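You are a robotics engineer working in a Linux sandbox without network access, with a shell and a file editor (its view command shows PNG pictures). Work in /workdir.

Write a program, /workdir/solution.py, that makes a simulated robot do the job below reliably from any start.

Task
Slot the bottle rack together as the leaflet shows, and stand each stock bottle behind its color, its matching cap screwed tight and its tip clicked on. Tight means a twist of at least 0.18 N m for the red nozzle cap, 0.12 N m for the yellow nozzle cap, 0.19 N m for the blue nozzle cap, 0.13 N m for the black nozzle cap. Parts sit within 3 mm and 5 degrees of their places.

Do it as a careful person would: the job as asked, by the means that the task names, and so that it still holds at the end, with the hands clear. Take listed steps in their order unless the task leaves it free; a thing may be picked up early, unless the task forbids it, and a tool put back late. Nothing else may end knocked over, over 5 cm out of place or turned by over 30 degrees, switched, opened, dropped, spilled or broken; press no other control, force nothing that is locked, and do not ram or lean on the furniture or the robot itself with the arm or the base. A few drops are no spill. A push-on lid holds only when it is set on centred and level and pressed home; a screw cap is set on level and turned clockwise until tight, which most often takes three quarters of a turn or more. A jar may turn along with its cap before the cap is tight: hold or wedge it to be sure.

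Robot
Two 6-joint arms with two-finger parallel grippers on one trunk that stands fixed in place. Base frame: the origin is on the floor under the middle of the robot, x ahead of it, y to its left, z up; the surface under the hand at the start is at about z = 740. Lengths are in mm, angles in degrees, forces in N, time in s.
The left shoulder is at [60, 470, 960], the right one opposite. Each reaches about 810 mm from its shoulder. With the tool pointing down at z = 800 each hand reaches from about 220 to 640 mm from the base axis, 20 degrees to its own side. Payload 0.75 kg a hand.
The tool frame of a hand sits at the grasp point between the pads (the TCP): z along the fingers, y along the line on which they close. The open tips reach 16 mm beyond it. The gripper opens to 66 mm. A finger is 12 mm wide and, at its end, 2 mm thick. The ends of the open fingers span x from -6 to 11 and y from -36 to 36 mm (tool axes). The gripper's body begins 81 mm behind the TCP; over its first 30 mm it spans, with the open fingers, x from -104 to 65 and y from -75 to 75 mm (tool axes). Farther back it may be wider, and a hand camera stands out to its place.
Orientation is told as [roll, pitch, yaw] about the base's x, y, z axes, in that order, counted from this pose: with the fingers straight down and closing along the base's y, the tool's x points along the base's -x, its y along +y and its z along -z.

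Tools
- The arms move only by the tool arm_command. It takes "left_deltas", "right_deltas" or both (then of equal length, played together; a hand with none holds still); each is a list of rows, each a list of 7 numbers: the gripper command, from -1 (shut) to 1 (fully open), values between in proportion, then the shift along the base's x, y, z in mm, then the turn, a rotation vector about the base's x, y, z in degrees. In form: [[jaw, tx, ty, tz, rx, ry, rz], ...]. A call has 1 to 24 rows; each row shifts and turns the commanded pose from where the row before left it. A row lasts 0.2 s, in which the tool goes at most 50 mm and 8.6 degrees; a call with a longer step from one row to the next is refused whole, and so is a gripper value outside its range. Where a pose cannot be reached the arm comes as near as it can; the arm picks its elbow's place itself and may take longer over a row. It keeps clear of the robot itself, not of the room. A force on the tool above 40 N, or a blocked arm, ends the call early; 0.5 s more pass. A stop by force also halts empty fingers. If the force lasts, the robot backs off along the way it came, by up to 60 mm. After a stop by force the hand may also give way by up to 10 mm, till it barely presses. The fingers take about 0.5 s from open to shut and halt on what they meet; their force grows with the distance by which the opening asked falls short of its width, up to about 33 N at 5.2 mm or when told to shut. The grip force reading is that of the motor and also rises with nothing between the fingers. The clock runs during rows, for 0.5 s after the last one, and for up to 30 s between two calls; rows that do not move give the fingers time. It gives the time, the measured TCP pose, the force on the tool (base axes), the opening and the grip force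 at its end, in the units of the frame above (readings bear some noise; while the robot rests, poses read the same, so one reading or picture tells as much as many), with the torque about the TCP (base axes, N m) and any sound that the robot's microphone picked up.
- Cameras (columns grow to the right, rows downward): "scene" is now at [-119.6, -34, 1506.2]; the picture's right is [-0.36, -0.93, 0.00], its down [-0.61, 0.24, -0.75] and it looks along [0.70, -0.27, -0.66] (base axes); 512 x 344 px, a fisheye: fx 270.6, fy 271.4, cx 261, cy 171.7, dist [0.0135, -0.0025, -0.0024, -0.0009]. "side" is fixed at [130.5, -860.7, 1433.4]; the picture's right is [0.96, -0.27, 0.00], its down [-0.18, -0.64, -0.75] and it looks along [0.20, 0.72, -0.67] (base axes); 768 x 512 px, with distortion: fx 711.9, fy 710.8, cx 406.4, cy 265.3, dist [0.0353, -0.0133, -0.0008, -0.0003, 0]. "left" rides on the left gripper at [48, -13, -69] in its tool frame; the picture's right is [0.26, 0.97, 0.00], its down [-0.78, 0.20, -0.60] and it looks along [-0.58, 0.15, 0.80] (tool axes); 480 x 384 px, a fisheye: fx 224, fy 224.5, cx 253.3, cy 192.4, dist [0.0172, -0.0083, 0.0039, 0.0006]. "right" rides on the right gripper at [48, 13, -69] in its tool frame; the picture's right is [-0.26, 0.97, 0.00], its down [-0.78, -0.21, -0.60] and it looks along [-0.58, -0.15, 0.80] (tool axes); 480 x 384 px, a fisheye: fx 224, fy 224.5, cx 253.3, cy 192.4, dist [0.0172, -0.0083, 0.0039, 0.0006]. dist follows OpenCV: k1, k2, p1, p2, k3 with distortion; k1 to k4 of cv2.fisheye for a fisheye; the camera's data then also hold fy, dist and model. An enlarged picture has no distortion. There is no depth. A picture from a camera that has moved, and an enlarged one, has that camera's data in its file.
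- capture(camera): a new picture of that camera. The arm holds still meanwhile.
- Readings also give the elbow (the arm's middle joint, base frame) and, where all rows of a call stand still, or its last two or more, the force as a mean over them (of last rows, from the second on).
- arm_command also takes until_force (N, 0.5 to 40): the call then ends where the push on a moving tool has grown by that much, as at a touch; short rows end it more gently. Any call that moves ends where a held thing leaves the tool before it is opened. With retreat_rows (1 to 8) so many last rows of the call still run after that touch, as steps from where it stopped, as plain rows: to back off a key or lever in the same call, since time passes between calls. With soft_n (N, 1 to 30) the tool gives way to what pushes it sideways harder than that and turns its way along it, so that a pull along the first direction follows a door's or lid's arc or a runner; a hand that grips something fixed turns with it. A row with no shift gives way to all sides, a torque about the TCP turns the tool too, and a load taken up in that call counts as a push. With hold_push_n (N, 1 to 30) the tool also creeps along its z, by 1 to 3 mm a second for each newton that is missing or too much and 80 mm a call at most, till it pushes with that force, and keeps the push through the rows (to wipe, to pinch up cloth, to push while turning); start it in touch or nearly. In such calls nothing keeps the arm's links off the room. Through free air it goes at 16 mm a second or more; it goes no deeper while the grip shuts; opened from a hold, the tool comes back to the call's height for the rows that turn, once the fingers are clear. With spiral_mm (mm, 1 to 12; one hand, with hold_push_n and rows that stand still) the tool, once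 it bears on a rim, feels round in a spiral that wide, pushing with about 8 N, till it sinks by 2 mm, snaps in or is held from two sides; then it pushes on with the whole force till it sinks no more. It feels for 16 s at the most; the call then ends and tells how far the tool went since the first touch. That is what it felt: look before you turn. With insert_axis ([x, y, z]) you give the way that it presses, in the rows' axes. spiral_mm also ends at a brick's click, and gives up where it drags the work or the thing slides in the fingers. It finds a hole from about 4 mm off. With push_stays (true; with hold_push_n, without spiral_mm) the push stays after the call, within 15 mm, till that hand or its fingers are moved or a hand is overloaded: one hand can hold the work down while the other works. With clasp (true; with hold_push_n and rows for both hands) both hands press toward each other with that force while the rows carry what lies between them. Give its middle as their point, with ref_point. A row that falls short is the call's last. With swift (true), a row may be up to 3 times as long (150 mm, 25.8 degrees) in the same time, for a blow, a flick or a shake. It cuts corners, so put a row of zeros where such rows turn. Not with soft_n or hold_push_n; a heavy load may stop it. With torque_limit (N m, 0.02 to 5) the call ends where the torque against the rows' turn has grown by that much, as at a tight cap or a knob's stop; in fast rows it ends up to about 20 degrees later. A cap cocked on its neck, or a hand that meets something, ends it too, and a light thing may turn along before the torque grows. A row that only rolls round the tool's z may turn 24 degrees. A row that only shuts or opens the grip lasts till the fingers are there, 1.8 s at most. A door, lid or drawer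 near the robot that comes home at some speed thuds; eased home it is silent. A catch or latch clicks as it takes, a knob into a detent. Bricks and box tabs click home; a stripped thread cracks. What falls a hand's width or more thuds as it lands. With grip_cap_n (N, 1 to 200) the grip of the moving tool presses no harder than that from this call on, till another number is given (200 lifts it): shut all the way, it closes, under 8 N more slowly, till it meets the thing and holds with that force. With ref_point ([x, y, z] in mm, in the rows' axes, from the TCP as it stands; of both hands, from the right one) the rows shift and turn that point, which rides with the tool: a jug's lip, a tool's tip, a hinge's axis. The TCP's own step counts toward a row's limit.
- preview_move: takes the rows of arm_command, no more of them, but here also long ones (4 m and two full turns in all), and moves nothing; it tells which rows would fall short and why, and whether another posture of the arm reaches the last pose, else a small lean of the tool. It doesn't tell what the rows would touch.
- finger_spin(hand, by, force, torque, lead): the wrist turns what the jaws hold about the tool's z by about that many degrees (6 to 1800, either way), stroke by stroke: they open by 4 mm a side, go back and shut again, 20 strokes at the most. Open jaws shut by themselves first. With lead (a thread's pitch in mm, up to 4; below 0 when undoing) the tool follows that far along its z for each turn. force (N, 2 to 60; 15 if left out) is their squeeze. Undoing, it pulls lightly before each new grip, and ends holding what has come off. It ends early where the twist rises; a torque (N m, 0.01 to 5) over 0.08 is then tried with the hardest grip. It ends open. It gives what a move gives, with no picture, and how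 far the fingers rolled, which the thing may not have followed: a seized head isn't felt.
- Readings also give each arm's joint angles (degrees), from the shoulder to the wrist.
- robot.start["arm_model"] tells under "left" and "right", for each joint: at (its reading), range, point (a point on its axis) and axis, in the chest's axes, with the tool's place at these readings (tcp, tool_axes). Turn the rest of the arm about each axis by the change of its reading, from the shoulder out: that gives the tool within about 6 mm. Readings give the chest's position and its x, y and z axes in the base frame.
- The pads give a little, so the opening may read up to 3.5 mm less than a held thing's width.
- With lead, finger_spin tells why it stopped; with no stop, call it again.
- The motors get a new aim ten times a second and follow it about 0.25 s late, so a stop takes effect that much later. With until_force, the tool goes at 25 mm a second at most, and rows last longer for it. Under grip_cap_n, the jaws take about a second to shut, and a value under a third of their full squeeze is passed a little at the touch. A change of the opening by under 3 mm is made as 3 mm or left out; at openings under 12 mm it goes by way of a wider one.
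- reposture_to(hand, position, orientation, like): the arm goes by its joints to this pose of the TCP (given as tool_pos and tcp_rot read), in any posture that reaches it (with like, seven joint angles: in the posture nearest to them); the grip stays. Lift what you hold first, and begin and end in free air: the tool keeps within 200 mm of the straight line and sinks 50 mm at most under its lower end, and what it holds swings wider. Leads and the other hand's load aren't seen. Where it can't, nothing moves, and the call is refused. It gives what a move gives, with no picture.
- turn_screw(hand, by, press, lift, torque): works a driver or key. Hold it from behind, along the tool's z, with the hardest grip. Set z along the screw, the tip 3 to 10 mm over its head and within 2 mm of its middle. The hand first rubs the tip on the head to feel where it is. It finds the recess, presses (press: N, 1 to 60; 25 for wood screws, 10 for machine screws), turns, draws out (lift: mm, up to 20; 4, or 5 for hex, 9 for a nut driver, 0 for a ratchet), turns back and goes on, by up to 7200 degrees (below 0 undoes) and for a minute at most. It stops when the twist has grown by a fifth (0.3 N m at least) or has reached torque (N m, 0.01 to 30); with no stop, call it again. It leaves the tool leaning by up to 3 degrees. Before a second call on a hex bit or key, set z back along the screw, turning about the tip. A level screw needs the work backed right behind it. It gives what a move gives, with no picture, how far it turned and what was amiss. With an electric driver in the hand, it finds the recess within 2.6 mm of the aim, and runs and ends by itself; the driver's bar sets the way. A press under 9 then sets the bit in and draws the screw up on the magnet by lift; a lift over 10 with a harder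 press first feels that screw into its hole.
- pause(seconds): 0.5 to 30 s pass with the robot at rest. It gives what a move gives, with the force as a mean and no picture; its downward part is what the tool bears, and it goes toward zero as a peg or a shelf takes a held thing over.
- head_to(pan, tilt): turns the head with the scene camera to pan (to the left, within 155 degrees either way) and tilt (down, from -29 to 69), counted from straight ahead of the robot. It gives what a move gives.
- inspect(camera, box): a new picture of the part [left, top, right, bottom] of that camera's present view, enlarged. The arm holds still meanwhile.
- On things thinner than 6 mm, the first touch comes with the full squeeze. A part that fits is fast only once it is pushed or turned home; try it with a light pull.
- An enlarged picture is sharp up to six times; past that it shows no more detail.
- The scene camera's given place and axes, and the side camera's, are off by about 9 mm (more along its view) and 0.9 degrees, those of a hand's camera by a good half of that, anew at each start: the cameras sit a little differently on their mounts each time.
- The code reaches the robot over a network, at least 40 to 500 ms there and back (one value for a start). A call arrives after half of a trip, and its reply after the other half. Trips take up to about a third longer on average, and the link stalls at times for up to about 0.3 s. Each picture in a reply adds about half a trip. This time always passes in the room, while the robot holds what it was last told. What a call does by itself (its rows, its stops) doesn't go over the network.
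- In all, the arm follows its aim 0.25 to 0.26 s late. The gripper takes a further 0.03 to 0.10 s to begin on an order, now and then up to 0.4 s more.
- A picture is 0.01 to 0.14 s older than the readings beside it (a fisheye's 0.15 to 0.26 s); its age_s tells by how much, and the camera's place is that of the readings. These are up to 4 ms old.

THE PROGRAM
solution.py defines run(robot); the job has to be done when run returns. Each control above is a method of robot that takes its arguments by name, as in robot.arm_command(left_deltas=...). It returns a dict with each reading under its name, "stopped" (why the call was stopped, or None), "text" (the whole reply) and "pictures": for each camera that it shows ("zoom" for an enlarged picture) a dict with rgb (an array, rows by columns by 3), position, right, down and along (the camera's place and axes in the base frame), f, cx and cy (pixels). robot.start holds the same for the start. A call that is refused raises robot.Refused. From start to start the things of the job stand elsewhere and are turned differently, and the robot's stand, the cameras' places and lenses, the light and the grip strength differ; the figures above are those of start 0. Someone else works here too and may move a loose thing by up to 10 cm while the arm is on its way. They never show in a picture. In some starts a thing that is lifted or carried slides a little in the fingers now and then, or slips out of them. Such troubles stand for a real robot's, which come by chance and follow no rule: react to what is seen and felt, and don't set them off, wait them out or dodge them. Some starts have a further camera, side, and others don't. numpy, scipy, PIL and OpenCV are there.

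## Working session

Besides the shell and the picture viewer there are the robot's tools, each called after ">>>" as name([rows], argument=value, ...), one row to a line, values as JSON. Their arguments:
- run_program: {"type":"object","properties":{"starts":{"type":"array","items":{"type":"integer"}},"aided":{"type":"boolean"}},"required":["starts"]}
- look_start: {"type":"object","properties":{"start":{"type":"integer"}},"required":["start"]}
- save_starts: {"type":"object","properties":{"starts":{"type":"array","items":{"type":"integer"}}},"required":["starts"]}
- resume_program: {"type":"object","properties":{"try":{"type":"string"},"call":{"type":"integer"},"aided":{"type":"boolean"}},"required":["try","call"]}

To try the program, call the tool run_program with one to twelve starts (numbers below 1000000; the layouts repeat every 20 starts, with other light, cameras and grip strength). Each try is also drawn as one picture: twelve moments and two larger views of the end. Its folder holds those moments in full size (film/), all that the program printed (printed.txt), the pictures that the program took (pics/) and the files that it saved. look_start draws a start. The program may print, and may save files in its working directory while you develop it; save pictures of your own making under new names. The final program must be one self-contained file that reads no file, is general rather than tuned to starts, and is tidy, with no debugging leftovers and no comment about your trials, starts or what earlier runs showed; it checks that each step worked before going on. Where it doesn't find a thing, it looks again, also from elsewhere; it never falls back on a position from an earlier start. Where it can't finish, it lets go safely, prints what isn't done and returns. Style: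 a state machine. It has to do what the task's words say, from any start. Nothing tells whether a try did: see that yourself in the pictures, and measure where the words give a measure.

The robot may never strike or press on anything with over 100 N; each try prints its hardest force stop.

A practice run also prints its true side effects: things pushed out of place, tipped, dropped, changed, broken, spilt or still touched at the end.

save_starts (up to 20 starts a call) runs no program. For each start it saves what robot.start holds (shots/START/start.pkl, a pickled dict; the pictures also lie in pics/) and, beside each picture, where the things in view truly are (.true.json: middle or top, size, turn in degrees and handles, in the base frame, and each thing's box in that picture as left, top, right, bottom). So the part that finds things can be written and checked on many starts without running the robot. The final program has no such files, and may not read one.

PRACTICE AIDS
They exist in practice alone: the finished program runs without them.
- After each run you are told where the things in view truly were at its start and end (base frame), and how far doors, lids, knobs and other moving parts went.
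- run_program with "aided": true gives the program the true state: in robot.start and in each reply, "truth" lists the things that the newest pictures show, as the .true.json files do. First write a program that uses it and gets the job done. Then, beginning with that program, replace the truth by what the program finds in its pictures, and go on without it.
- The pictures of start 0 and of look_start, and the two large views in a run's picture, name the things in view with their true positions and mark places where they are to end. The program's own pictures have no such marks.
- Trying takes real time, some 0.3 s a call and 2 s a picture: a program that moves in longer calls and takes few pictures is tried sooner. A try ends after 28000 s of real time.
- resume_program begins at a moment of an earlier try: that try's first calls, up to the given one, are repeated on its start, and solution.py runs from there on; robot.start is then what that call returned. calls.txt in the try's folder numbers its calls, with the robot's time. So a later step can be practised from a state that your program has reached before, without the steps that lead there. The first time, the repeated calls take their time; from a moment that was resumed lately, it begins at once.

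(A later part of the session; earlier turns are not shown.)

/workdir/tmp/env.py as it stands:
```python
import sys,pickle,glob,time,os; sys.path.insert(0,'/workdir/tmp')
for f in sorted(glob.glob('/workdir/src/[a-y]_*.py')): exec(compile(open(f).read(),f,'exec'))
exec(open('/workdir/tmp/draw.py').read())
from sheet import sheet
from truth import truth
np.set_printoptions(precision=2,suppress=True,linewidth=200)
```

>>> run_program(starts=[265,268,269,271,275,277,279,280,282,283,286,294], aided=false)

```text
start 265: the program ran to its end; ended at 1836 s after 1138 calls; force stops 0; side effects: none; picture: runs/049_start265/film.png
truly, at the start (base frame, mm): bottle rack base middle [472.0, 172.0, 771.0], turned 50.0 degrees; labeled front rail middle [487.0, 568.0, 773.0], turned 2.0 degrees; slotted divider middle [414.0, 495.0, 774.0], turned -88.0 degrees; slotted divider middle [416.0, 440.0, 774.0], turned -88.0 degrees; slotted divider middle [418.0, 386.0, 774.0], turned -88.0 degrees; slotted divider middle [565.0, 475.0, 774.0], turned -88.0 degrees; slotted divider middle [567.0, 421.0, 774.0], turned -88.0 degrees; red stock bottle middle [619.0, -123.0, 801.0], turned -11.0 degrees; yellow stock bottle middle [520.0, -109.0, 801.0], turned -92.0 degrees; blue stock bottle middle [602.0, -211.0, 801.0], turned -92.0 degrees; black stock bottle middle [517.0, -208.0, 801.0], turned -92.0 degrees; red nozzle cap middle [425.0, -125.0, 765.0], turned -92.0 degrees; red nozzle tip middle [341.0, -242.0, 757.0], turned -92.0 degrees; yellow nozzle cap middle [421.0, -245.0, 765.0], turned -92.0 degrees; yellow nozzle tip middle [323.0, -193.0, 754.0], turned 80.0 degrees; blue nozzle cap middle [427.0, -65.0, 765.0], turned -92.0 degrees
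truly, at the end (base frame, mm): bottle rack base middle [407.0, 150.0, 771.0], turned 149.0 degrees; labeled front rail middle [422.0, 175.0, 777.0], turned 149.0 degrees; slotted divider middle [358.0, 179.0, 775.0], turned 149.0 degrees; slotted divider middle [407.0, 150.0, 775.0], turned 149.0 degrees; slotted divider middle [505.0, 92.0, 775.0], turned 149.0 degrees; slotted divider middle [309.0, 208.0, 775.0], turned 149.0 degrees; slotted divider middle [456.0, 121.0, 775.0], turned 149.0 degrees; red stock bottle middle [480.0, 106.0, 805.0], turned -136.0 degrees; yellow stock bottle middle [431.0, 137.0, 805.0], turned 131.0 degrees; blue stock bottle middle [383.0, 165.0, 805.0], turned -156.0 degrees; black stock bottle middle [334.0, 194.0, 805.0], turned 99.0 degrees; red nozzle cap middle [480.0, 106.0, 864.0], turned 8.0 degrees; red nozzle tip middle [480.0, 106.0, 875.0], turned 87.0 degrees; yellow nozzle cap middle [431.0, 137.0, 864.0], turned -73.0 degrees; yellow nozzle tip middle [431.0, 137.0, 875.0], turned 39.0 degrees; blue nozzle cap middle [383.0, 165.0, 864.0], turned 22.0 degrees
The rack is together and filled.

start 268: the program ran to its end; ended at 1649 s after 1121 calls; force stops 0; side effects: none; picture: runs/049_start268/film.png
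truly, at the start (base frame, mm): bottle rack base middle [518.0, 30.0, 771.0], turned -115.0 degrees; labeled front rail middle [468.0, 425.0, 773.0], turned 5.0 degrees; slotted divider middle [400.0, 348.0, 774.0], turned -85.0 degrees; slotted divider middle [405.0, 294.0, 774.0], turned -85.0 degrees; slotted divider middle [410.0, 239.0, 774.0], turned -85.0 degrees; slotted divider middle [551.0, 338.0, 774.0], turned -85.0 degrees; slotted divider middle [556.0, 283.0, 774.0], turned -85.0 degrees; red stock bottle middle [609.0, -252.0, 801.0], turned -84.0 degrees; yellow stock bottle middle [525.0, -260.0, 801.0], turned -84.0 degrees; blue stock bottle middle [619.0, -351.0, 801.0], turned -84.0 degrees; black stock bottle middle [524.0, -341.0, 801.0], turned -160.0 degrees; red nozzle cap middle [432.0, -289.0, 765.0], turned -84.0 degrees; red nozzle tip middle [364.0, -416.0, 757.0], turned -84.0 degrees; yellow nozzle cap middle [444.0, -408.0, 765.0], turned -84.0 degrees; yellow nozzle tip middle [358.0, -357.0, 757.0], turned -84.0 degrees; blue nozzle cap middle [440.0, -211.0, 765.0], turned 101.0 degrees
truly, at the end (base frame, mm): bottle rack base middle [399.0, 51.0, 771.0], turned -142.0 degrees; labeled front rail middle [381.0, 74.0, 777.0], turned -142.0 degrees; slotted divider middle [399.0, 51.0, 775.0], turned -142.0 degrees; slotted divider middle [444.0, 86.0, 775.0], turned -142.0 degrees; slotted divider middle [309.0, -20.0, 775.0], turned -142.0 degrees; slotted divider middle [354.0, 16.0, 775.0], turned -142.0 degrees; slotted divider middle [489.0, 121.0, 775.0], turned -142.0 degrees; red stock bottle middle [468.0, 104.0, 805.0], turned 120.0 degrees; yellow stock bottle middle [422.0, 68.0, 805.0], turned 89.0 degrees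; blue stock bottle middle [376.0, 32.0, 805.0], turned -165.0 degrees; black stock bottle middle [332.0, -2.0, 805.0], turned 117.0 degrees; red nozzle cap middle [468.0, 104.0, 864.0], turned 132.0 degrees; red nozzle tip middle [468.0, 104.0, 875.0], turned 103.0 degrees; yellow nozzle cap middle [422.0, 68.0, 864.0], turned 125.0 degrees; yellow nozzle tip middle [422.0, 68.0, 875.0], turned 102.0 degrees; blue nozzle cap middle [376.0, 32.0, 864.0], turned -48.0 degrees
Trouble: the yellow cap is not where it was
The rack is together and filled.

start 269: the program ran to its end; ended at 1088 s after 685 calls; force stops 0; side effects: none; picture: runs/049_start269/film.png
truly, at the start (base frame, mm): bottle rack base middle [381.0, 169.0, 771.0], turned 145.0 degrees; labeled front rail middle [387.0, 586.0, 773.0], turned 6.0 degrees; slotted divider middle [320.0, 508.0, 774.0], turned -84.0 degrees; slotted divider middle [326.0, 454.0, 774.0], turned -84.0 degrees; slotted divider middle [332.0, 399.0, 774.0], turned -84.0 degrees; slotted divider middle [472.0, 499.0, 774.0], turned -84.0 degrees; slotted divider middle [478.0, 445.0, 774.0], turned -84.0 degrees; red stock bottle middle [508.0, -93.0, 801.0], turned -93.0 degrees; yellow stock bottle middle [423.0, -88.0, 801.0], turned -93.0 degrees; blue stock bottle middle [488.0, -205.0, 801.0], turned -57.0 degrees; black stock bottle middle [418.0, -188.0, 801.0], turned -93.0 degrees; red nozzle cap middle [327.0, -104.0, 765.0], turned -93.0 degrees; red nozzle tip middle [242.0, -220.0, 757.0], turned -93.0 degrees; yellow nozzle cap middle [322.0, -224.0, 765.0], turned -93.0 degrees; yellow nozzle tip middle [245.0, -160.0, 757.0], turned -93.0 degrees; blue nozzle cap middle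 [330.0, -44.0, 765.0], turned -93.0 degrees
truly, at the end (base frame, mm): bottle rack base middle [375.0, 123.0, 771.0], turned 173.0 degrees; labeled front rail middle [379.0, 151.0, 777.0], turned 173.0 degrees; slotted divider middle [318.0, 130.0, 775.0], turned 173.0 degrees; slotted divider middle [375.0, 123.0, 775.0], turned 173.0 degrees; slotted divider middle [488.0, 108.0, 775.0], turned 173.0 degrees; slotted divider middle [262.0, 137.0, 775.0], turned 173.0 degrees; slotted divider middle [431.0, 115.0, 775.0], turned 173.0 degrees; red stock bottle middle [460.0, 113.0, 805.0], turned -141.0 degrees; yellow stock bottle middle [404.0, 118.0, 805.0], turned 10.0 degrees; blue stock bottle middle [488.0, -205.0, 801.0], turned -57.0 degrees; black stock bottle middle [418.0, -188.0, 801.0], turned -93.0 degrees; red nozzle cap middle [327.0, -104.0, 765.0], turned -93.0 degrees; red nozzle tip middle [242.0, -220.0, 757.0], turned -93.0 degrees; yellow nozzle cap middle [322.0, -224.0, 765.0], turned -93.0 degrees; yellow nozzle tip middle [245.0, -160.0, 757.0], turned -93.0 degrees; blue nozzle cap middle [330.0, -44.0, 765.0], turned -93.0 degrees
Trouble: the blue bottle is not where it was
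Trouble: the blue bottle is not where it was
Trouble: the blue bottle is not where it was
Trouble: the blue bottle is not where it was
Trouble: the blue bottle is not where it was
Trouble: the blue bottle is not where it was
Trouble: the blue bottle is not where it was
Trouble: the blue bottle is not where it was
Trouble: the blue bottle is not where it was
Trouble: the blue bottle is not where it was
Trouble: the blue bottle is not where it was
Trouble: the blue bottle is not where it was
Trouble: the blue bottle is not where it was
Trouble: the blue bottle is not where it was
The blue bottle is nowhere to be found.
Not done: stand the blue bottle in the rack; stand the black bottle in the rack; set the red cap on; set the yellow cap on; set the blue cap on; set the black cap on; screw the red cap tight; screw the yellow cap tight; screw the blue cap tight; screw the black cap tight; click the red tip on; click the yellow tip on; click the blue tip on; click the black tip on

start 271: the program ran to its end; ended at 1888 s after 1165 calls; force stops 0; side effects: none; picture: runs/049_start271/film.png
truly, at the start (base frame, mm): bottle rack base middle [434.0, 42.0, 771.0], turned 132.0 degrees; labeled front rail middle [361.0, 494.0, 773.0], turned 5.0 degrees; slotted divider middle [292.0, 419.0, 774.0], turned -85.0 degrees; slotted divider middle [296.0, 364.0, 774.0], turned -85.0 degrees; slotted divider middle [301.0, 309.0, 774.0], turned -85.0 degrees; slotted divider middle [443.0, 406.0, 774.0], turned -85.0 degrees; slotted divider middle [448.0, 351.0, 774.0], turned -85.0 degrees; red stock bottle middle [509.0, -197.0, 801.0], turned -84.0 degrees; yellow stock bottle middle [424.0, -206.0, 801.0], turned -84.0 degrees; blue stock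 bottle middle [520.0, -296.0, 801.0], turned -84.0 degrees; black stock bottle middle [435.0, -306.0, 801.0], turned -84.0 degrees; red nozzle cap middle [323.0, -245.0, 765.0], turned -140.0 degrees; red nozzle tip middle [266.0, -365.0, 757.0], turned -84.0 degrees; yellow nozzle cap middle [345.0, -356.0, 765.0], turned -84.0 degrees; yellow nozzle tip middle [259.0, -305.0, 757.0], turned -84.0 degrees; blue nozzle cap middle [325.0, -177.0, 765.0], turned -84.0 degrees
truly, at the end (base frame, mm): bottle rack base middle [367.0, 80.0, 771.0], turned 179.0 degrees; labeled front rail middle [368.0, 109.0, 777.0], turned 179.0 degrees; slotted divider middle [310.0, 81.0, 775.0], turned 179.0 degrees; slotted divider middle [367.0, 80.0, 775.0], turned 179.0 degrees; slotted divider middle [424.0, 79.0, 775.0], turned 179.0 degrees; slotted divider middle [253.0, 81.0, 775.0], turned 179.0 degrees; slotted divider middle [482.0, 78.0, 775.0], turned 179.0 degrees; red stock bottle middle [454.0, 79.0, 805.0], turned -86.0 degrees; yellow stock bottle middle [396.0, 79.0, 805.0], turned 2.0 degrees; blue stock bottle middle [339.0, 80.0, 805.0], turned 165.0 degrees; black stock bottle middle [282.0, 80.0, 805.0], turned 171.0 degrees; red nozzle cap middle [454.0, 79.0, 864.0], turned 164.0 degrees; red nozzle tip middle [454.0, 79.0, 875.0], turned 77.0 degrees; yellow nozzle cap middle [396.0, 79.0, 864.0], turned -43.0 degrees; yellow nozzle tip middle [396.0, 79.0, 875.0], turned 156.0 degrees; blue nozzle cap middle [339.0, 80.0, 864.0], turned -136.0 degrees
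The rack is together and filled.

start 275: the program ran to its end; ended at 1533 s after 1023 calls; force stops 0; side effects: none; picture: runs/049_start275/film.png
truly, at the start (base frame, mm): bottle rack base middle [339.0, 203.0, 771.0], turned 144.0 degrees; labeled front rail middle [360.0, 586.0, 773.0], turned 5.0 degrees; slotted divider middle [291.0, 509.0, 774.0], turned -85.0 degrees; slotted divider middle [296.0, 454.0, 774.0], turned -85.0 degrees; slotted divider middle [302.0, 400.0, 774.0], turned -85.0 degrees; slotted divider middle [443.0, 498.0, 774.0], turned -85.0 degrees; slotted divider middle [448.0, 443.0, 774.0], turned -85.0 degrees; red stock bottle middle [514.0, -123.0, 801.0], turned -94.0 degrees; yellow stock bottle middle [429.0, -117.0, 801.0], turned -94.0 degrees; blue stock bottle middle [526.0, -228.0, 801.0], turned -81.0 degrees; black stock bottle middle [422.0, -217.0, 801.0], turned -94.0 degrees; red nozzle cap middle [333.0, -131.0, 765.0], turned -94.0 degrees; red nozzle tip middle [245.0, -245.0, 757.0], turned -94.0 degrees; yellow nozzle cap middle [325.0, -250.0, 765.0], turned -94.0 degrees; yellow nozzle tip middle [249.0, -185.0, 757.0], turned -94.0 degrees; blue nozzle cap middle [337.0, -71.0, 765.0], turned -94.0 degrees
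truly, at the end (base frame, mm): bottle rack base middle [373.0, 117.0, 771.0], turned 172.0 degrees; labeled front rail middle [377.0, 146.0, 777.0], turned 172.0 degrees; slotted divider middle [316.0, 126.0, 775.0], turned 172.0 degrees; slotted divider middle [373.0, 118.0, 775.0], turned 172.0 degrees; slotted divider middle [429.0, 109.0, 775.0], turned 172.0 degrees; slotted divider middle [260.0, 134.0, 775.0], turned 172.0 degrees; slotted divider middle [486.0, 101.0, 775.0], turned 172.0 degrees; red stock bottle middle [456.0, 105.0, 805.0], turned 81.0 degrees; yellow stock bottle middle [402.0, 113.0, 805.0], turned -134.0 degrees; blue stock bottle middle [345.0, 122.0, 805.0], turned -97.0 degrees; black stock bottle middle [287.0, 129.0, 805.0], turned -46.0 degrees; red nozzle cap middle [456.0, 106.0, 864.0], turned -93.0 degrees; red nozzle tip middle [456.0, 106.0, 875.0], turned 135.0 degrees; yellow nozzle cap middle [402.0, 113.0, 864.0], turned -155.0 degrees; yellow nozzle tip middle [402.0, 113.0, 875.0], turned 141.0 degrees; blue nozzle cap middle [345.0, 122.0, 864.0], turned 58.0 degrees
Trouble: the red cap is not where it was
The rack is together and filled.

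start 277: the program ran to its end; ended at 1642 s after 1114 calls; force stops 0; side effects: none; picture: runs/049_start277/film.png
truly, at the start (base frame, mm): bottle rack base middle [450.0, 40.0, 771.0], turned 83.0 degrees; labeled front rail middle [491.0, 428.0, 773.0], turned 1.0 degrees; slotted divider middle [418.0, 357.0, 774.0], turned -89.0 degrees; slotted divider middle [419.0, 302.0, 774.0], turned -89.0 degrees; slotted divider middle [420.0, 247.0, 774.0], turned -89.0 degrees; slotted divider middle [568.0, 335.0, 774.0], turned -89.0 degrees; slotted divider middle [569.0, 280.0, 774.0], turned -89.0 degrees; red stock bottle middle [613.0, -256.0, 801.0], turned -91.0 degrees; yellow stock bottle middle [528.0, -255.0, 801.0], turned -91.0 degrees; blue stock bottle middle [611.0, -356.0, 801.0], turned -91.0 degrees; black stock bottle middle [526.0, -355.0, 801.0], turned -91.0 degrees; red nozzle cap middle [431.0, -261.0, 765.0], turned 174.0 degrees; red nozzle tip middle [350.0, -391.0, 757.0], turned -91.0 degrees; yellow nozzle cap middle [430.0, -393.0, 765.0], turned -91.0 degrees; yellow nozzle tip middle [351.0, -331.0, 757.0], turned -91.0 degrees; blue nozzle cap middle [434.0, -213.0, 765.0], turned -91.0 degrees
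truly, at the end (base frame, mm): bottle rack base middle [407.0, 42.0, 771.0], turned -143.0 degrees; labeled front rail middle [389.0, 65.0, 777.0], turned -143.0 degrees; slotted divider middle [361.0, 8.0, 775.0], turned -143.0 degrees; slotted divider middle [452.0, 76.0, 775.0], turned -143.0 degrees; slotted divider middle [498.0, 111.0, 775.0], turned -143.0 degrees; slotted divider middle [316.0, -27.0, 775.0], turned -143.0 degrees; slotted divider middle [407.0, 42.0, 775.0], turned -143.0 degrees; red stock bottle middle [475.0, 93.0, 805.0], turned 18.0 degrees; yellow stock bottle middle [429.0, 61.0, 805.0], turned 12.0 degrees; blue stock bottle middle [385.0, 25.0, 805.0], turned 163.0 degrees; black stock bottle middle [337.0, -9.0, 805.0], turned 174.0 degrees; red nozzle cap middle [475.0, 93.0, 864.0], turned 9.0 degrees; red nozzle tip middle [475.0, 93.0, 875.0], turned 171.0 degrees; yellow nozzle cap middle [429.0, 61.0, 864.0], turned 180.0 degrees; yellow nozzle tip middle [429.0, 61.0, 875.0], turned 156.0 degrees; blue nozzle cap middle [385.0, 25.0, 864.0], turned 26.0 degrees
Trouble: the base is not where it was
The rack is together and filled.

start 279: the program ran to its end; ended at 2127 s after 1083 calls; force stops 0; side effects: rack tip black is still touched; picture: runs/049_start279/film.png
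truly, at the start (base frame, mm): bottle rack base middle [478.0, 159.0, 771.0], turned -73.0 degrees; labeled front rail middle [428.0, 566.0, 773.0], turned 5.0 degrees; slotted divider middle [360.0, 489.0, 774.0], turned -85.0 degrees; slotted divider middle [365.0, 434.0, 774.0], turned -85.0 degrees; slotted divider middle [370.0, 380.0, 774.0], turned -85.0 degrees; slotted divider middle [511.0, 478.0, 774.0], turned -85.0 degrees; slotted divider middle [516.0, 424.0, 774.0], turned -85.0 degrees; red stock bottle middle [543.0, -165.0, 801.0], turned -91.0 degrees; yellow stock bottle middle [458.0, -164.0, 801.0], turned -91.0 degrees; blue stock bottle middle [541.0, -265.0, 801.0], turned -91.0 degrees; black stock bottle middle [456.0, -264.0, 801.0], turned -91.0 degrees; red nozzle cap middle [368.0, -165.0, 765.0], turned 59.0 degrees; red nozzle tip middle [281.0, -301.0, 757.0], turned -91.0 degrees; yellow nozzle cap middle [361.0, -302.0, 765.0], turned -91.0 degrees; yellow nozzle tip middle [291.0, -235.0, 754.0], turned 87.0 degrees; blue nozzle cap middle [374.0, -105.0, 765.0], turned 33.0 degrees
truly, at the end (base frame, mm): bottle rack base middle [367.0, 122.0, 771.0], turned 172.0 degrees; labeled front rail middle [371.0, 151.0, 777.0], turned 172.0 degrees; slotted divider middle [311.0, 130.0, 775.0], turned 172.0 degrees; slotted divider middle [367.0, 122.0, 775.0], turned 172.0 degrees; slotted divider middle [480.0, 107.0, 775.0], turned 172.0 degrees; slotted divider middle [254.0, 137.0, 775.0], turned 172.0 degrees; slotted divider middle [424.0, 115.0, 775.0], turned 172.0 degrees; red stock bottle middle [452.0, 109.0, 805.0], turned 71.0 degrees; yellow stock bottle middle [398.0, 121.0, 805.0], turned 30.0 degrees; blue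 stock bottle middle [338.0, 128.0, 805.0], turned 62.0 degrees; black stock bottle middle [281.0, 134.0, 805.0], turned -29.0 degrees; red nozzle cap middle [452.0, 109.0, 864.0], turned -2.0 degrees; red nozzle tip middle [452.0, 109.0, 875.0], turned 142.0 degrees; yellow nozzle cap middle [398.0, 121.0, 864.0], turned -73.0 degrees; yellow nozzle tip middle [398.0, 121.0, 875.0], turned 158.0 degrees; blue nozzle cap middle [338.0, 128.0, 864.0], turned -144.0 degrees
Trouble: the red bottle is not where it was
Trouble: there is no place to put the black tip down
Trouble: there is no place to put the black tip down
Trouble: there is no place to put the black tip down
Trouble: there is no place to put the black tip down
Trouble: there is no place to put the black tip down
Trouble: there is no place to put the black tip down
Trouble: there is no place to put the black tip down
Trouble: there is no place to put the black tip down
Not done: click the black tip on
Trouble: there is no place to put the black tip down

start 280: the program ran to its end; ended at 1879 s after 1217 calls; force stops 0; side effects: none; picture: runs/049_start280/film.png
truly, at the start (base frame, mm): bottle rack base middle [397.0, -34.0, 771.0], turned -54.0 degrees; labeled front rail middle [409.0, 375.0, 773.0], turned 1.0 degrees; slotted divider middle [336.0, 303.0, 774.0], turned -89.0 degrees; slotted divider middle [337.0, 248.0, 774.0], turned -89.0 degrees; slotted divider middle [338.0, 193.0, 774.0], turned -89.0 degrees; slotted divider middle [486.0, 282.0, 774.0], turned -89.0 degrees; slotted divider middle [488.0, 227.0, 774.0], turned -89.0 degrees; red stock bottle middle [500.0, -289.0, 801.0], turned -85.0 degrees; yellow stock bottle middle [415.0, -297.0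, 801.0], turned -85.0 degrees; blue stock bottle middle [509.0, -388.0, 801.0], turned -85.0 degrees; black stock bottle middle [422.0, -387.0, 801.0], turned 175.0 degrees; red nozzle cap middle [322.0, -325.0, 765.0], turned -85.0 degrees; red nozzle tip middle [254.0, -452.0, 757.0], turned -85.0 degrees; yellow nozzle cap middle [333.0, -445.0, 765.0], turned -85.0 degrees; yellow nozzle tip middle [248.0, -392.0, 757.0], turned -85.0 degrees; blue nozzle cap middle [317.0, -265.0, 765.0], turned -85.0 degrees
truly, at the end (base frame, mm): bottle rack base middle [371.0, 90.0, 771.0], turned 178.0 degrees; labeled front rail middle [372.0, 119.0, 777.0], turned 178.0 degrees; slotted divider middle [314.0, 92.0, 775.0], turned 178.0 degrees; slotted divider middle [371.0, 90.0, 775.0], turned 178.0 degrees; slotted divider middle [428.0, 88.0, 775.0], turned 178.0 degrees; slotted divider middle [257.0, 94.0, 775.0], turned 178.0 degrees; slotted divider middle [485.0, 86.0, 775.0], turned 178.0 degrees; red stock bottle middle [455.0, 87.0, 805.0], turned -76.0 degrees; yellow stock bottle middle [398.0, 89.0, 805.0], turned 72.0 degrees; blue stock bottle middle [343.0, 91.0, 805.0], turned 175.0 degrees; black stock bottle middle [286.0, 92.0, 805.0], turned 119.0 degrees; red nozzle cap middle [455.0, 87.0, 864.0], turned -109.0 degrees; red nozzle tip middle [456.0, 87.0, 875.0], turned -144.0 degrees; yellow nozzle cap middle [398.0, 89.0, 864.0], turned 58.0 degrees; yellow nozzle tip middle [398.0, 89.0, 875.0], turned -168.0 degrees; blue nozzle cap middle [343.0, 91.0, 864.0], turned -136.0 degrees
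Trouble: the red cap is not where it was
The rack is together and filled.

start 282: the program ran to its end; ended at 1594 s after 1052 calls; force stops 0; side effects: none; picture: runs/049_start282/film.png
truly, at the start (base frame, mm): bottle rack base middle [442.0, 158.0, 771.0], turned -20.0 degrees; labeled front rail middle [498.0, 564.0, 773.0], turned 5.0 degrees; slotted divider middle [429.0, 488.0, 774.0], turned -85.0 degrees; slotted divider middle [434.0, 433.0, 774.0], turned -85.0 degrees; slotted divider middle [439.0, 378.0, 774.0], turned -85.0 degrees; slotted divider middle [581.0, 476.0, 774.0], turned -85.0 degrees; slotted divider middle [586.0, 421.0, 774.0], turned -85.0 degrees; red stock bottle middle [599.0, -124.0, 801.0], turned -84.0 degrees; yellow stock bottle middle [514.0, -133.0, 801.0], turned -84.0 degrees; blue stock bottle middle [610.0, -223.0, 801.0], turned -84.0 degrees; black stock bottle middle [525.0, -232.0, 801.0], turned -84.0 degrees; red nozzle cap middle [422.0, -163.0, 765.0], turned -84.0 degrees; red nozzle tip middle [353.0, -306.0, 754.0], turned -78.0 degrees; yellow nozzle cap middle [435.0, -283.0, 765.0], turned -84.0 degrees; yellow nozzle tip middle [349.0, -232.0, 757.0], turned -84.0 degrees; blue nozzle cap middle [416.0, -104.0, 765.0], turned -84.0 degrees
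truly, at the end (base frame, mm): bottle rack base middle [400.0, 152.0, 771.0], turned 148.0 degrees; labeled front rail middle [415.0, 176.0, 777.0], turned 149.0 degrees; slotted divider middle [352.0, 182.0, 775.0], turned 148.0 degrees; slotted divider middle [449.0, 122.0, 775.0], turned 148.0 degrees; slotted divider middle [498.0, 92.0, 775.0], turned 148.0 degrees; slotted divider middle [303.0, 212.0, 775.0], turned 148.0 degrees; slotted divider middle [400.0, 152.0, 775.0], turned 148.0 degrees; red stock bottle middle [474.0, 107.0, 805.0], turned -151.0 degrees; yellow stock bottle middle [424.0, 137.0, 805.0], turned -107.0 degrees; blue stock bottle middle [377.0, 168.0, 805.0], turned -144.0 degrees; black stock bottle middle [328.0, 196.0, 805.0], turned 115.0 degrees; red nozzle cap middle [474.0, 107.0, 864.0], turned -100.0 degrees; red nozzle tip middle [474.0, 107.0, 875.0], turned -109.0 degrees; yellow nozzle cap middle [424.0, 137.0, 864.0], turned -109.0 degrees; yellow nozzle tip middle [424.0, 137.0, 875.0], turned 139.0 degrees; blue nozzle cap middle [377.0, 168.0, 864.0], turned -130.0 degrees
Trouble: the red cap is not where it was
The rack is together and filled.

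start 283: the program ran to its end; ended at 652 s after 310 calls; force stops 0; side effects: none; picture: runs/049_start283/film.png
truly, at the start (base frame, mm): bottle rack base middle [333.0, 15.0, 771.0], turned -142.0 degrees; labeled front rail middle [381.0, 473.0, 773.0], turned -5.0 degrees; slotted divider middle [300.0, 410.0, 774.0], turned -95.0 degrees; slotted divider middle [295.0, 355.0, 774.0], turned -95.0 degrees; slotted divider middle [290.0, 300.0, 774.0], turned -95.0 degrees; slotted divider middle [447.0, 371.0, 774.0], turned -95.0 degrees; slotted divider middle [442.0, 316.0, 774.0], turned -95.0 degrees; red stock bottle middle [515.0, -280.0, 801.0], turned -95.0 degrees; yellow stock bottle middle [431.0, -272.0, 801.0], turned -95.0 degrees; blue stock bottle middle [506.0, -380.0, 801.0], turned -95.0 degrees; black stock bottle middle [421.0, -372.0, 801.0], turned -95.0 degrees; red nozzle cap middle [334.0, -283.0, 765.0], turned -95.0 degrees; red nozzle tip middle [242.0, -408.0, 754.0], turned -166.0 degrees; yellow nozzle cap middle [323.0, -403.0, 765.0], turned -95.0 degrees; yellow nozzle tip middle [249.0, -335.0, 757.0], turned -95.0 degrees; blue nozzle cap middle [340.0, -223.0, 765.0], turned -95.0 degrees
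truly, at the end (base frame, mm): bottle rack base middle [301.0, -11.0, 771.0], turned -151.0 degrees; labeled front rail middle [381.0, 473.0, 773.0], turned -5.0 degrees; slotted divider middle [251.0, -39.0, 775.0], turned -150.0 degrees; slotted divider middle [301.0, -11.0, 775.0], turned -151.0 degrees; slotted divider middle [351.0, 17.0, 775.0], turned -150.0 degrees; slotted divider middle [447.0, 371.0, 774.0], turned -95.0 degrees; slotted divider middle [400.0, 45.0, 775.0], turned -151.0 degrees; red stock bottle middle [515.0, -280.0, 801.0], turned -95.0 degrees; yellow stock bottle middle [431.0, -272.0, 801.0], turned -95.0 degrees; blue stock bottle middle [506.0, -380.0, 801.0], turned -95.0 degrees; black stock bottle middle [421.0, -372.0, 801.0], turned -95.0 degrees; red nozzle cap middle [334.0, -283.0, 765.0], turned -95.0 degrees; red nozzle tip middle [242.0, -408.0, 754.0], turned -166.0 degrees; yellow nozzle cap middle [323.0, -403.0, 765.0], turned -95.0 degrees; yellow nozzle tip middle [249.0, -335.0, 757.0], turned -95.0 degrees; blue nozzle cap middle [340.0, -223.0, 765.0], turned -95.0 degrees
Trouble: the divider can't be taken as it lies
Trouble: the divider can't be taken as it lies
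Trouble: the divider can't be taken as it lies
Trouble: the divider can't be taken as it lies
Trouble: the divider can't be taken as it lies
Trouble: the divider can't be taken as it lies
Trouble: the divider can't be taken as it lies
Trouble: the divider can't be taken as it lies
Trouble: the divider can't be taken as it lies
Trouble: the divider can't be taken as it lies
Trouble: the divider can't be taken as it lies
Trouble: the divider can't be taken as it lies
Trouble: the divider can't be taken as it lies
Trouble: the divider can't be taken as it lies
Trouble: the divider can't be taken as it lies
The divider is nowhere to be found.
Not done: slot in divider 5; slot in the rail; stand the red bottle in the rack; stand the yellow bottle in the rack; stand the blue bottle in the rack; stand the black bottle in the rack; set the red cap on; set the yellow cap on; set the blue cap on; set the black cap on; screw the red cap tight; screw the yellow cap tight; screw the blue cap tight; screw the black cap tight; click the red tip on; click the yellow tip on; click the blue tip on; click the black tip on

start 286: the program ran to its end; ended at 1822 s after 1035 calls; force stops 0; side effects: none; picture: runs/049_start286/film.png
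truly, at the start (base frame, mm): bottle rack base middle [372.0, 121.0, 771.0], turned 81.0 degrees; labeled front rail middle [451.0, 528.0, 773.0], turned -1.0 degrees; slotted divider middle [374.0, 459.0, 774.0], turned -91.0 degrees; slotted divider middle [373.0, 404.0, 774.0], turned -91.0 degrees; slotted divider middle [372.0, 349.0, 774.0], turned -91.0 degrees; slotted divider middle [524.0, 432.0, 774.0], turned -91.0 degrees; slotted divider middle [523.0, 377.0, 774.0], turned -91.0 degrees; red stock bottle middle [574.0, -116.0, 801.0], turned -90.0 degrees; yellow stock bottle middle [472.0, -115.0, 801.0], turned -120.0 degrees; blue stock bottle middle [574.0, -216.0, 801.0], turned -90.0 degrees; black stock bottle middle [478.0, -196.0, 801.0], turned 8.0 degrees; red nozzle cap middle [394.0, -135.0, 765.0], turned -90.0 degrees; red nozzle tip middle [314.0, -254.0, 757.0], turned -90.0 degrees; yellow nozzle cap middle [394.0, -255.0, 765.0], turned -90.0 degrees; yellow nozzle tip middle [314.0, -194.0, 757.0], turned -90.0 degrees; blue nozzle cap middle [395.0, -75.0, 765.0], turned -90.0 degrees
truly, at the end (base frame, mm): bottle rack base middle [370.0, 123.0, 771.0], turned 173.0 degrees; labeled front rail middle [373.0, 152.0, 777.0], turned 174.0 degrees; slotted divider middle [313.0, 130.0, 775.0], turned 174.0 degrees; slotted divider middle [370.0, 123.0, 775.0], turned 174.0 degrees; slotted divider middle [483.0, 110.0, 775.0], turned 173.0 degrees; slotted divider middle [256.0, 136.0, 775.0], turned 174.0 degrees; slotted divider middle [426.0, 117.0, 775.0], turned 174.0 degrees; red stock bottle middle [455.0, 114.0, 805.0], turned -129.0 degrees; yellow stock bottle middle [398.0, 121.0, 805.0], turned -157.0 degrees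; blue stock bottle middle [340.0, 126.0, 805.0], turned 128.0 degrees; black stock bottle middle [285.0, 133.0, 805.0], turned -81.0 degrees; red nozzle cap middle [455.0, 114.0, 864.0], turned -172.0 degrees; red nozzle tip middle [455.0, 114.0, 875.0], turned 128.0 degrees; yellow nozzle cap middle [398.0, 121.0, 864.0], turned -76.0 degrees; yellow nozzle tip middle [398.0, 121.0, 875.0], turned 121.0 degrees; blue nozzle cap middle [340.0, 126.0, 864.0], turned 33.0 degrees
The rack is together and filled.

start 294: the program ran to its end; ended at 1609 s after 1059 calls; force stops 0; side effects: none; picture: runs/049_start294/film.png
truly, at the start (base frame, mm): bottle rack base middle [371.0, 277.0, 771.0], turned 3.0 degrees; labeled front rail middle [412.0, 617.0, 773.0], turned -7.0 degrees; slotted divider middle [329.0, 557.0, 774.0], turned -97.0 degrees; slotted divider middle [322.0, 503.0, 774.0], turned -97.0 degrees; slotted divider middle [315.0, 448.0, 774.0], turned -97.0 degrees; slotted divider middle [474.0, 513.0, 774.0], turned -97.0 degrees; slotted divider middle [467.0, 459.0, 774.0], turned -97.0 degrees; red stock bottle middle [507.0, -96.0, 801.0], turned -85.0 degrees; yellow stock bottle middle [422.0, -103.0, 801.0], turned -85.0 degrees; blue stock bottle middle [508.0, -190.0, 801.0], turned 143.0 degrees; black stock bottle middle [431.0, -203.0, 801.0], turned -85.0 degrees; red nozzle cap middle [329.0, -132.0, 765.0], turned -85.0 degrees; red nozzle tip middle [260.0, -258.0, 757.0], turned -85.0 degrees; yellow nozzle cap middle [340.0, -251.0, 765.0], turned -85.0 degrees; yellow nozzle tip middle [255.0, -198.0, 757.0], turned -85.0 degrees; blue nozzle cap middle [324.0, -72.0, 765.0], turned -85.0 degrees
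truly, at the end (base frame, mm): bottle rack base middle [367.0, 122.0, 771.0], turned 171.0 degrees; labeled front rail middle [371.0, 151.0, 777.0], turned 171.0 degrees; slotted divider middle [254.0, 140.0, 775.0], turned 171.0 degrees; slotted divider middle [367.0, 123.0, 775.0], turned 171.0 degrees; slotted divider middle [423.0, 114.0, 775.0], turned 171.0 degrees; slotted divider middle [311.0, 131.0, 775.0], turned 171.0 degrees; slotted divider middle [480.0, 106.0, 775.0], turned 171.0 degrees; red stock bottle middle [453.0, 109.0, 805.0], turned -135.0 degrees; yellow stock bottle middle [396.0, 117.0, 805.0], turned -27.0 degrees; blue stock bottle middle [338.0, 126.0, 805.0], turned -83.0 degrees; black stock bottle middle [282.0, 137.0, 805.0], turned 73.0 degrees; red nozzle cap middle [453.0, 109.0, 864.0], turned 87.0 degrees; red nozzle tip middle [453.0, 109.0, 875.0], turned 115.0 degrees; yellow nozzle cap middle [396.0, 117.0, 864.0], turned 32.0 degrees; yellow nozzle tip middle [396.0, 117.0, 875.0], turned 145.0 degrees; blue nozzle cap middle [338.0, 126.0, 864.0], turned 53.0 degrees
The rack is together and filled.
```

```bash
cd /workdir && ls runs/049_start269/pics | wc -l && ls runs/049_start269/pics | sed -n '150,230p' | tr '\n' ' ' | cut -c1-900; echo; sed -n '1,3p;440,475p' runs/049_start269/calls.txt | cut -c1-120
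```

```text
530
345_right.png 351_left.json 351_left.png 353_left.json 353_left.png 363_left.json 363_left.png 365_left.json 365_left.png 375_left.json 375_left.png 379_right.json 379_right.png 381_right.json 381_right.png 383_right.json 383_right.png 386_right.json 386_right.png 391_right.json 391_right.png 393_right.json 393_right.png 395_right.json 395_right.png 398_scene.json 398_scene.png 399_zoom.json 399_zoom.png 400_zoom.json 400_zoom.png 401_zoom.json 401_zoom.png 402_zoom.json 402_zoom.png 403_zoom.json 403_zoom.png 404_zoom.json 404_zoom.png 406_right.json 406_right.png 408_right.json 408_right.png 410_right.json 410_right.png 415_right.json 415_right.png 417_right.json 417_right.png 420_right.json 420_right.png 423_scene.json 423_scene.png 424_zoom.json 424_zoom.png 425_zoom.json 425_zoom.png 426_zoom.json 426_zoom.png 427_zoom.json 427_zoom.png 428_zoom.json 428_zoom.png 429_zoom.json 429_z

1 2.9 s reposture_to
2 6.1 s reposture_to
3 7.4 s head_to
440 693.8 s arm_command
441 693.9 s capture
442 696.0 s arm_command
443 696.1 s capture
444 698.8 s arm_command
445 698.9 s capture
446 703.4 s arm_command
447 703.4 s capture
448 704.4 s arm_command
449 706.4 s arm_command
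450 707.2 s reposture_to
451 709.9 s arm_command
452 709.9 s capture
453 713.2 s arm_command
454 713.3 s capture
455 718.9 s arm_command
456 718.9 s capture
457 723.6 s arm_command
458 724.6 s head_to
459 724.7 s capture
460 725.1 s inspect
461 725.9 s inspect
462 726.4 s inspect
463 726.9 s inspect
464 727.2 s inspect
465 727.9 s inspect
466 734.9 s arm_command
467 734.9 s capture
468 737.7 s arm_command
469 737.8 s capture
470 742.2 s arm_command
471 742.3 s capture
472 743.3 s arm_command
473 745.3 s arm_command
474 746.1 s reposture_to
475 748.7 s arm_command
```

View /workdir/runs/049_start283/film.png

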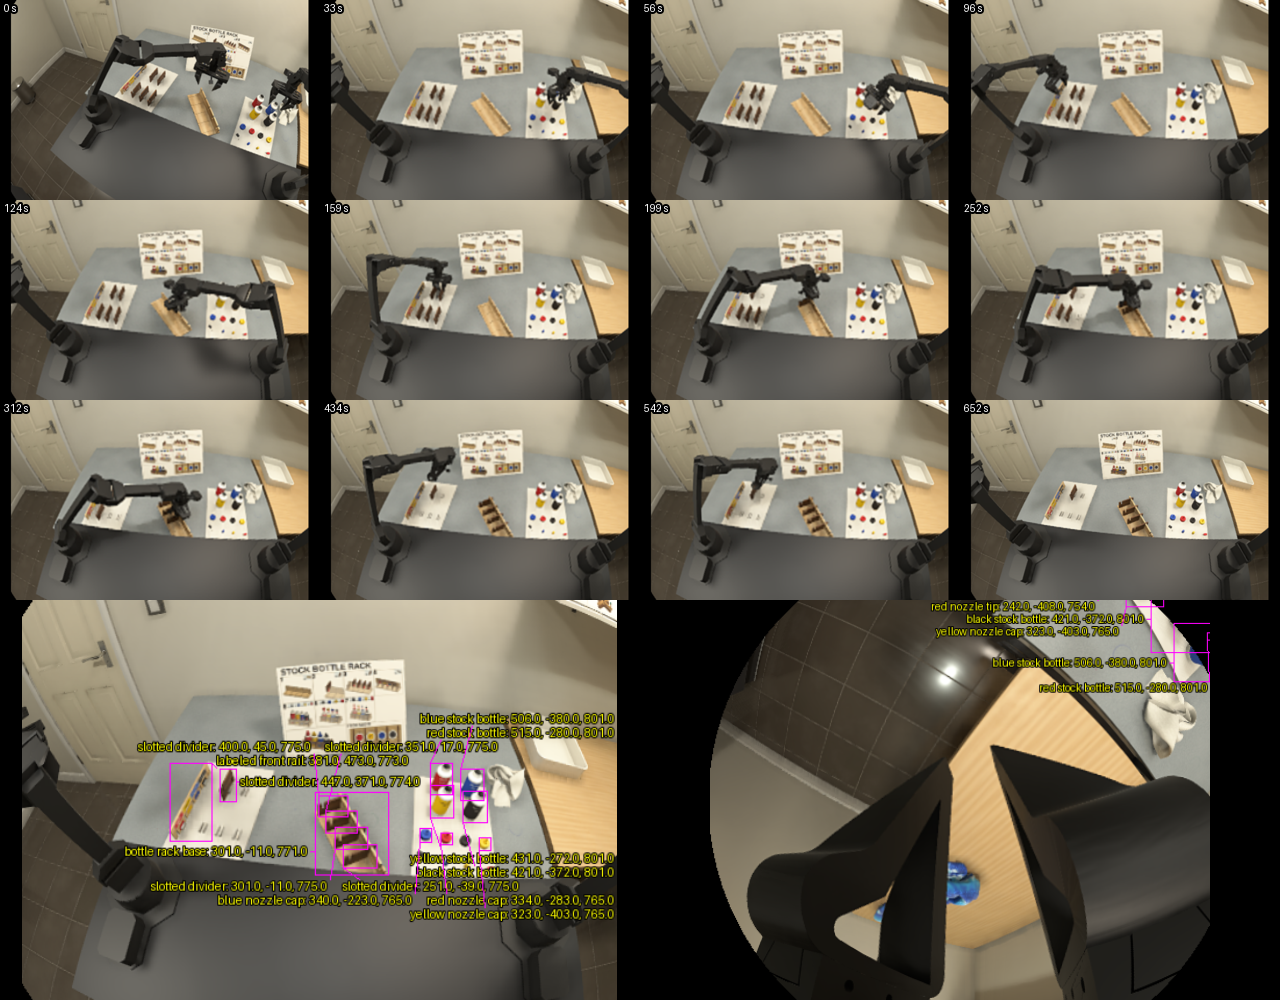

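```bash
cd /workdir && export OMP_NUM_THREADS=1 OPENBLAS_NUM_THREADS=1 && cat tmp/draw.py | head -40; cat tmp/st.py; ls runs/049_start283/pics | head -30 | tr '\n' ' '; ls tmp/*.py | tr '\n' ' '
```

```text
def overlay(view,camera,bodies,k=2,crop=None,col=None):
    im=cv2.resize(view.rgb[:,:,::-1],None,fx=k,fy=k,interpolation=cv2.INTER_CUBIC)
    for i,b in enumerate(bodies):
        if b.spread is None: continue
        e=visible_edges(view,camera,bodies,i)
        if not len(e['local']): continue
        uv=view.project(apply(inv(camera)@b.T,e['local']))
        sc,pl=edge_evidence(view,uv,e,3); ok=((sc>0.1)&(abs(pl)<1.5)).any(1)
        for (u,v),o in zip((uv+.5)*k-.5,ok): cv2.circle(im,(int(round(u)),int(round(v))),1,(0,255,0) if o else (255,0,255),-1)
    return im
def ortho(view,camera,T,origin,ex,ey,xr,yr,k=6,tick=10):
    xs=np.arange(xr[0],xr[1],1/k); ys=np.arange(yr[1],yr[0],-1/k)
    P=np.array(origin,float)+xs[None,:,None]*np.array(ex,float)+ys[:,None,None]*np.array(ey,float)
    uv=view.project(apply(inv(camera)@T,P)).astype(np.float32)
    im=cv2.remap(view.rgb[:,:,::-1].copy(),uv[...,0],uv[...,1],cv2.INTER_CUBIC)
    for x in np.arange(math.ceil(xr[0]/tick)*tick,xr[1],tick):
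        for y in np.arange(math.ceil(yr[0]/tick)*tick,yr[1],tick):
            u,v=int((x-xr[0])*k),int((yr[1]-y)*k); cv2.circle(im,(u,v),1,(0,255,0),-1)
        cv2.putText(im,'%g'%x,(u-8,10),0,0.35,(0,255,0),1)
    for y in np.arange(math.ceil(yr[0]/tick)*tick,yr[1],tick): cv2.putText(im,'%g'%y,(0,int((yr[1]-y)*k)+3),0,0.35,(0,255,0),1)
    return im
import json
def load(path):
    p=json.load(open(path[:-4]+'.json')); p['rgb']=cv2.imread(path)[:,:,::-1].copy(); return p
def fitdims(make,params,steps,cases,rounds=3):
    """cases: list of (view,camera,T list). make(params)->list of shapes"""
    def total(par,keep=False):
        S=make(**par); tot=0;n=0
        for c in cases:
            v,cam,Ts,occ=c
            bs=[Body(S,T,[.01]*6 if len(Ts)==1 else [1,1,.01,.01,.01,1]) for T in Ts]+occ
            cam,_=refine([v],cam,bs,np.diag([10,10,10,3,3,3.])**2,reaches=(3,))
            if keep: c[1]=cam; c[2]=[b.T for b in bs[:len(Ts)]]
            for i in range(len(Ts)):
                e=visible_edges(v,cam,bs,i,spacing=3,most=3000)
                if not len(e['local']): continue
                sc,pl=edge_evidence(v,v.project(apply(inv(cam)@bs[i].T,e['local'])),e,4)
                tot+=(sc*np.exp(-.5*(pl/1.0)**2)).max(1).sum()-0.12*len(sc); n+=len(sc)
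        return tot
    best=total(params,True)
exec(open('/workdir/tmp/env.py').read())
exec(open('/workdir/exp/dev.py').read())
def note(*a): print(*a)
def seen(*a): pass
def load_state(path):
    name,d=pickle.load(open(path,'rb'))
    class P: start=d['start']; Refused=KeyError
    job=Job(P); restore(job,d); return job
def picture_of(run,n,cam):
    import json
    f=[g for g in glob.glob('/workdir/runs/%s/pics/*_%s.json'%(run,cam)) if int(os.path.basename(g).split('_')[0])==n][0]
    d=json.load(open(f)); d['rgb']=cv2.imread(f[:-4]+'png')[:,:,::-1]; return d
def run_pictures(run):
    """call number -> picture"""
    import json
    calls=[l.split() for l in open('/workdir/runs/%s/calls.txt'%run)]
    shots=[int(c[0]) for c in calls if c[3] in('capture','inspect')]
    files=sorted([g for g in glob.glob('/workdir/runs/%s/pics/*.json'%run) if not os.path.basename(g).startswith('000') and 'true' not in g],key=lambda g:int(os.path.basename(g).split('_')[0]))
    return dict(zip(shots[-len(files):],files))
def read_picture(f):
    import json
    d=json.load(open(f)); d['rgb']=cv2.imread(f[:-4]+'png')[:,:,::-1]; return d
def place_arm(job,arm,view,opening=66):
    T=view.T@inv(arm.mount); q=arm.chain.solve(T)
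    job.link.reading=dict(job.link.reading); r=job.link.reading
    r[arm.name+'_tool_pos']=T[:3,3]; r[arm.name+'_tcp_rot']=pose_angles(T); r[arm.name+'_joint angles']=np.insert(q,2,0); r[arm.name+'_opening']=opening
000_left.json 000_left.png 000_right.json 000_right.png 000_scene.json 000_scene.png 000_side.json 000_side.png 005_scene.json 005_scene.png 006_zoom.json 006_zoom.png 007_zoom.json 007_zoom.png 008_zoom.json 008_zoom.png 009_zoom.json 009_zoom.png 010_zoom.json 010_zoom.png 011_zoom.json 011_zoom.png 015_right.json 015_right.png 018_right.json 018_right.png 021_right.json 021_right.png 023_right.json 023_right.png tmp/a1.py tmp/a2.py tmp/a3.py tmp/a4.py tmp/a5.py tmp/a6.py tmp/a7.py tmp/a8.py tmp/a9.py tmp/b1.py tmp/b2.py tmp/b3.py tmp/b4.py tmp/bc.py tmp/bs.py tmp/c1.py tmp/c2.py tmp/capbias.py tmp/cmplog.py tmp/crop.py tmp/cw.py tmp/draw.py tmp/dv.py tmp/e.py tmp/e25.py tmp/e26.py tmp/ed.py tmp/ends.py tmp/ends2.py tmp/ends3.py tmp/env.py tmp/final_v1.py tmp/h1.py tmp/h2.py tmp/h3.py tmp/id.py tmp/id2.py tmp/insp.py tmp/j1.py tmp/j2.py tmp/j3.py tmp/k1.py tmp/k2.py tmp/k3.py tmp/l1.py tmp/lay.py tmp/m1.py tmp/mock.py tmp/mock2.py tmp/ms.py tmp/mv.py tmp/o1.py tmp/off.py tmp/p1.py tmp/pegplan.py tmp/pegs.py tmp/pegs2.py tmp/pegs3.py tmp/pegs4.py tmp/pegs5.py tmp/pegs6.py tmp/plot.py tmp/q1.py tmp/q2.py tmp/rl.py tmp/sheet.py tmp/solution_dev047.py tmp/st.py tmp/sub.py tmp/t1.py tmp/t183.py tmp/t193.py tmp/t2.py tmp/t3.py tmp/t4.py tmp/t5.py tmp/t6.py tmp/t7.py tmp/tidy1.py tmp/tidy2.py tmp/tips.py tmp/tm.py tmp/torq.py tmp/truth.py tmp/unused.py 
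```

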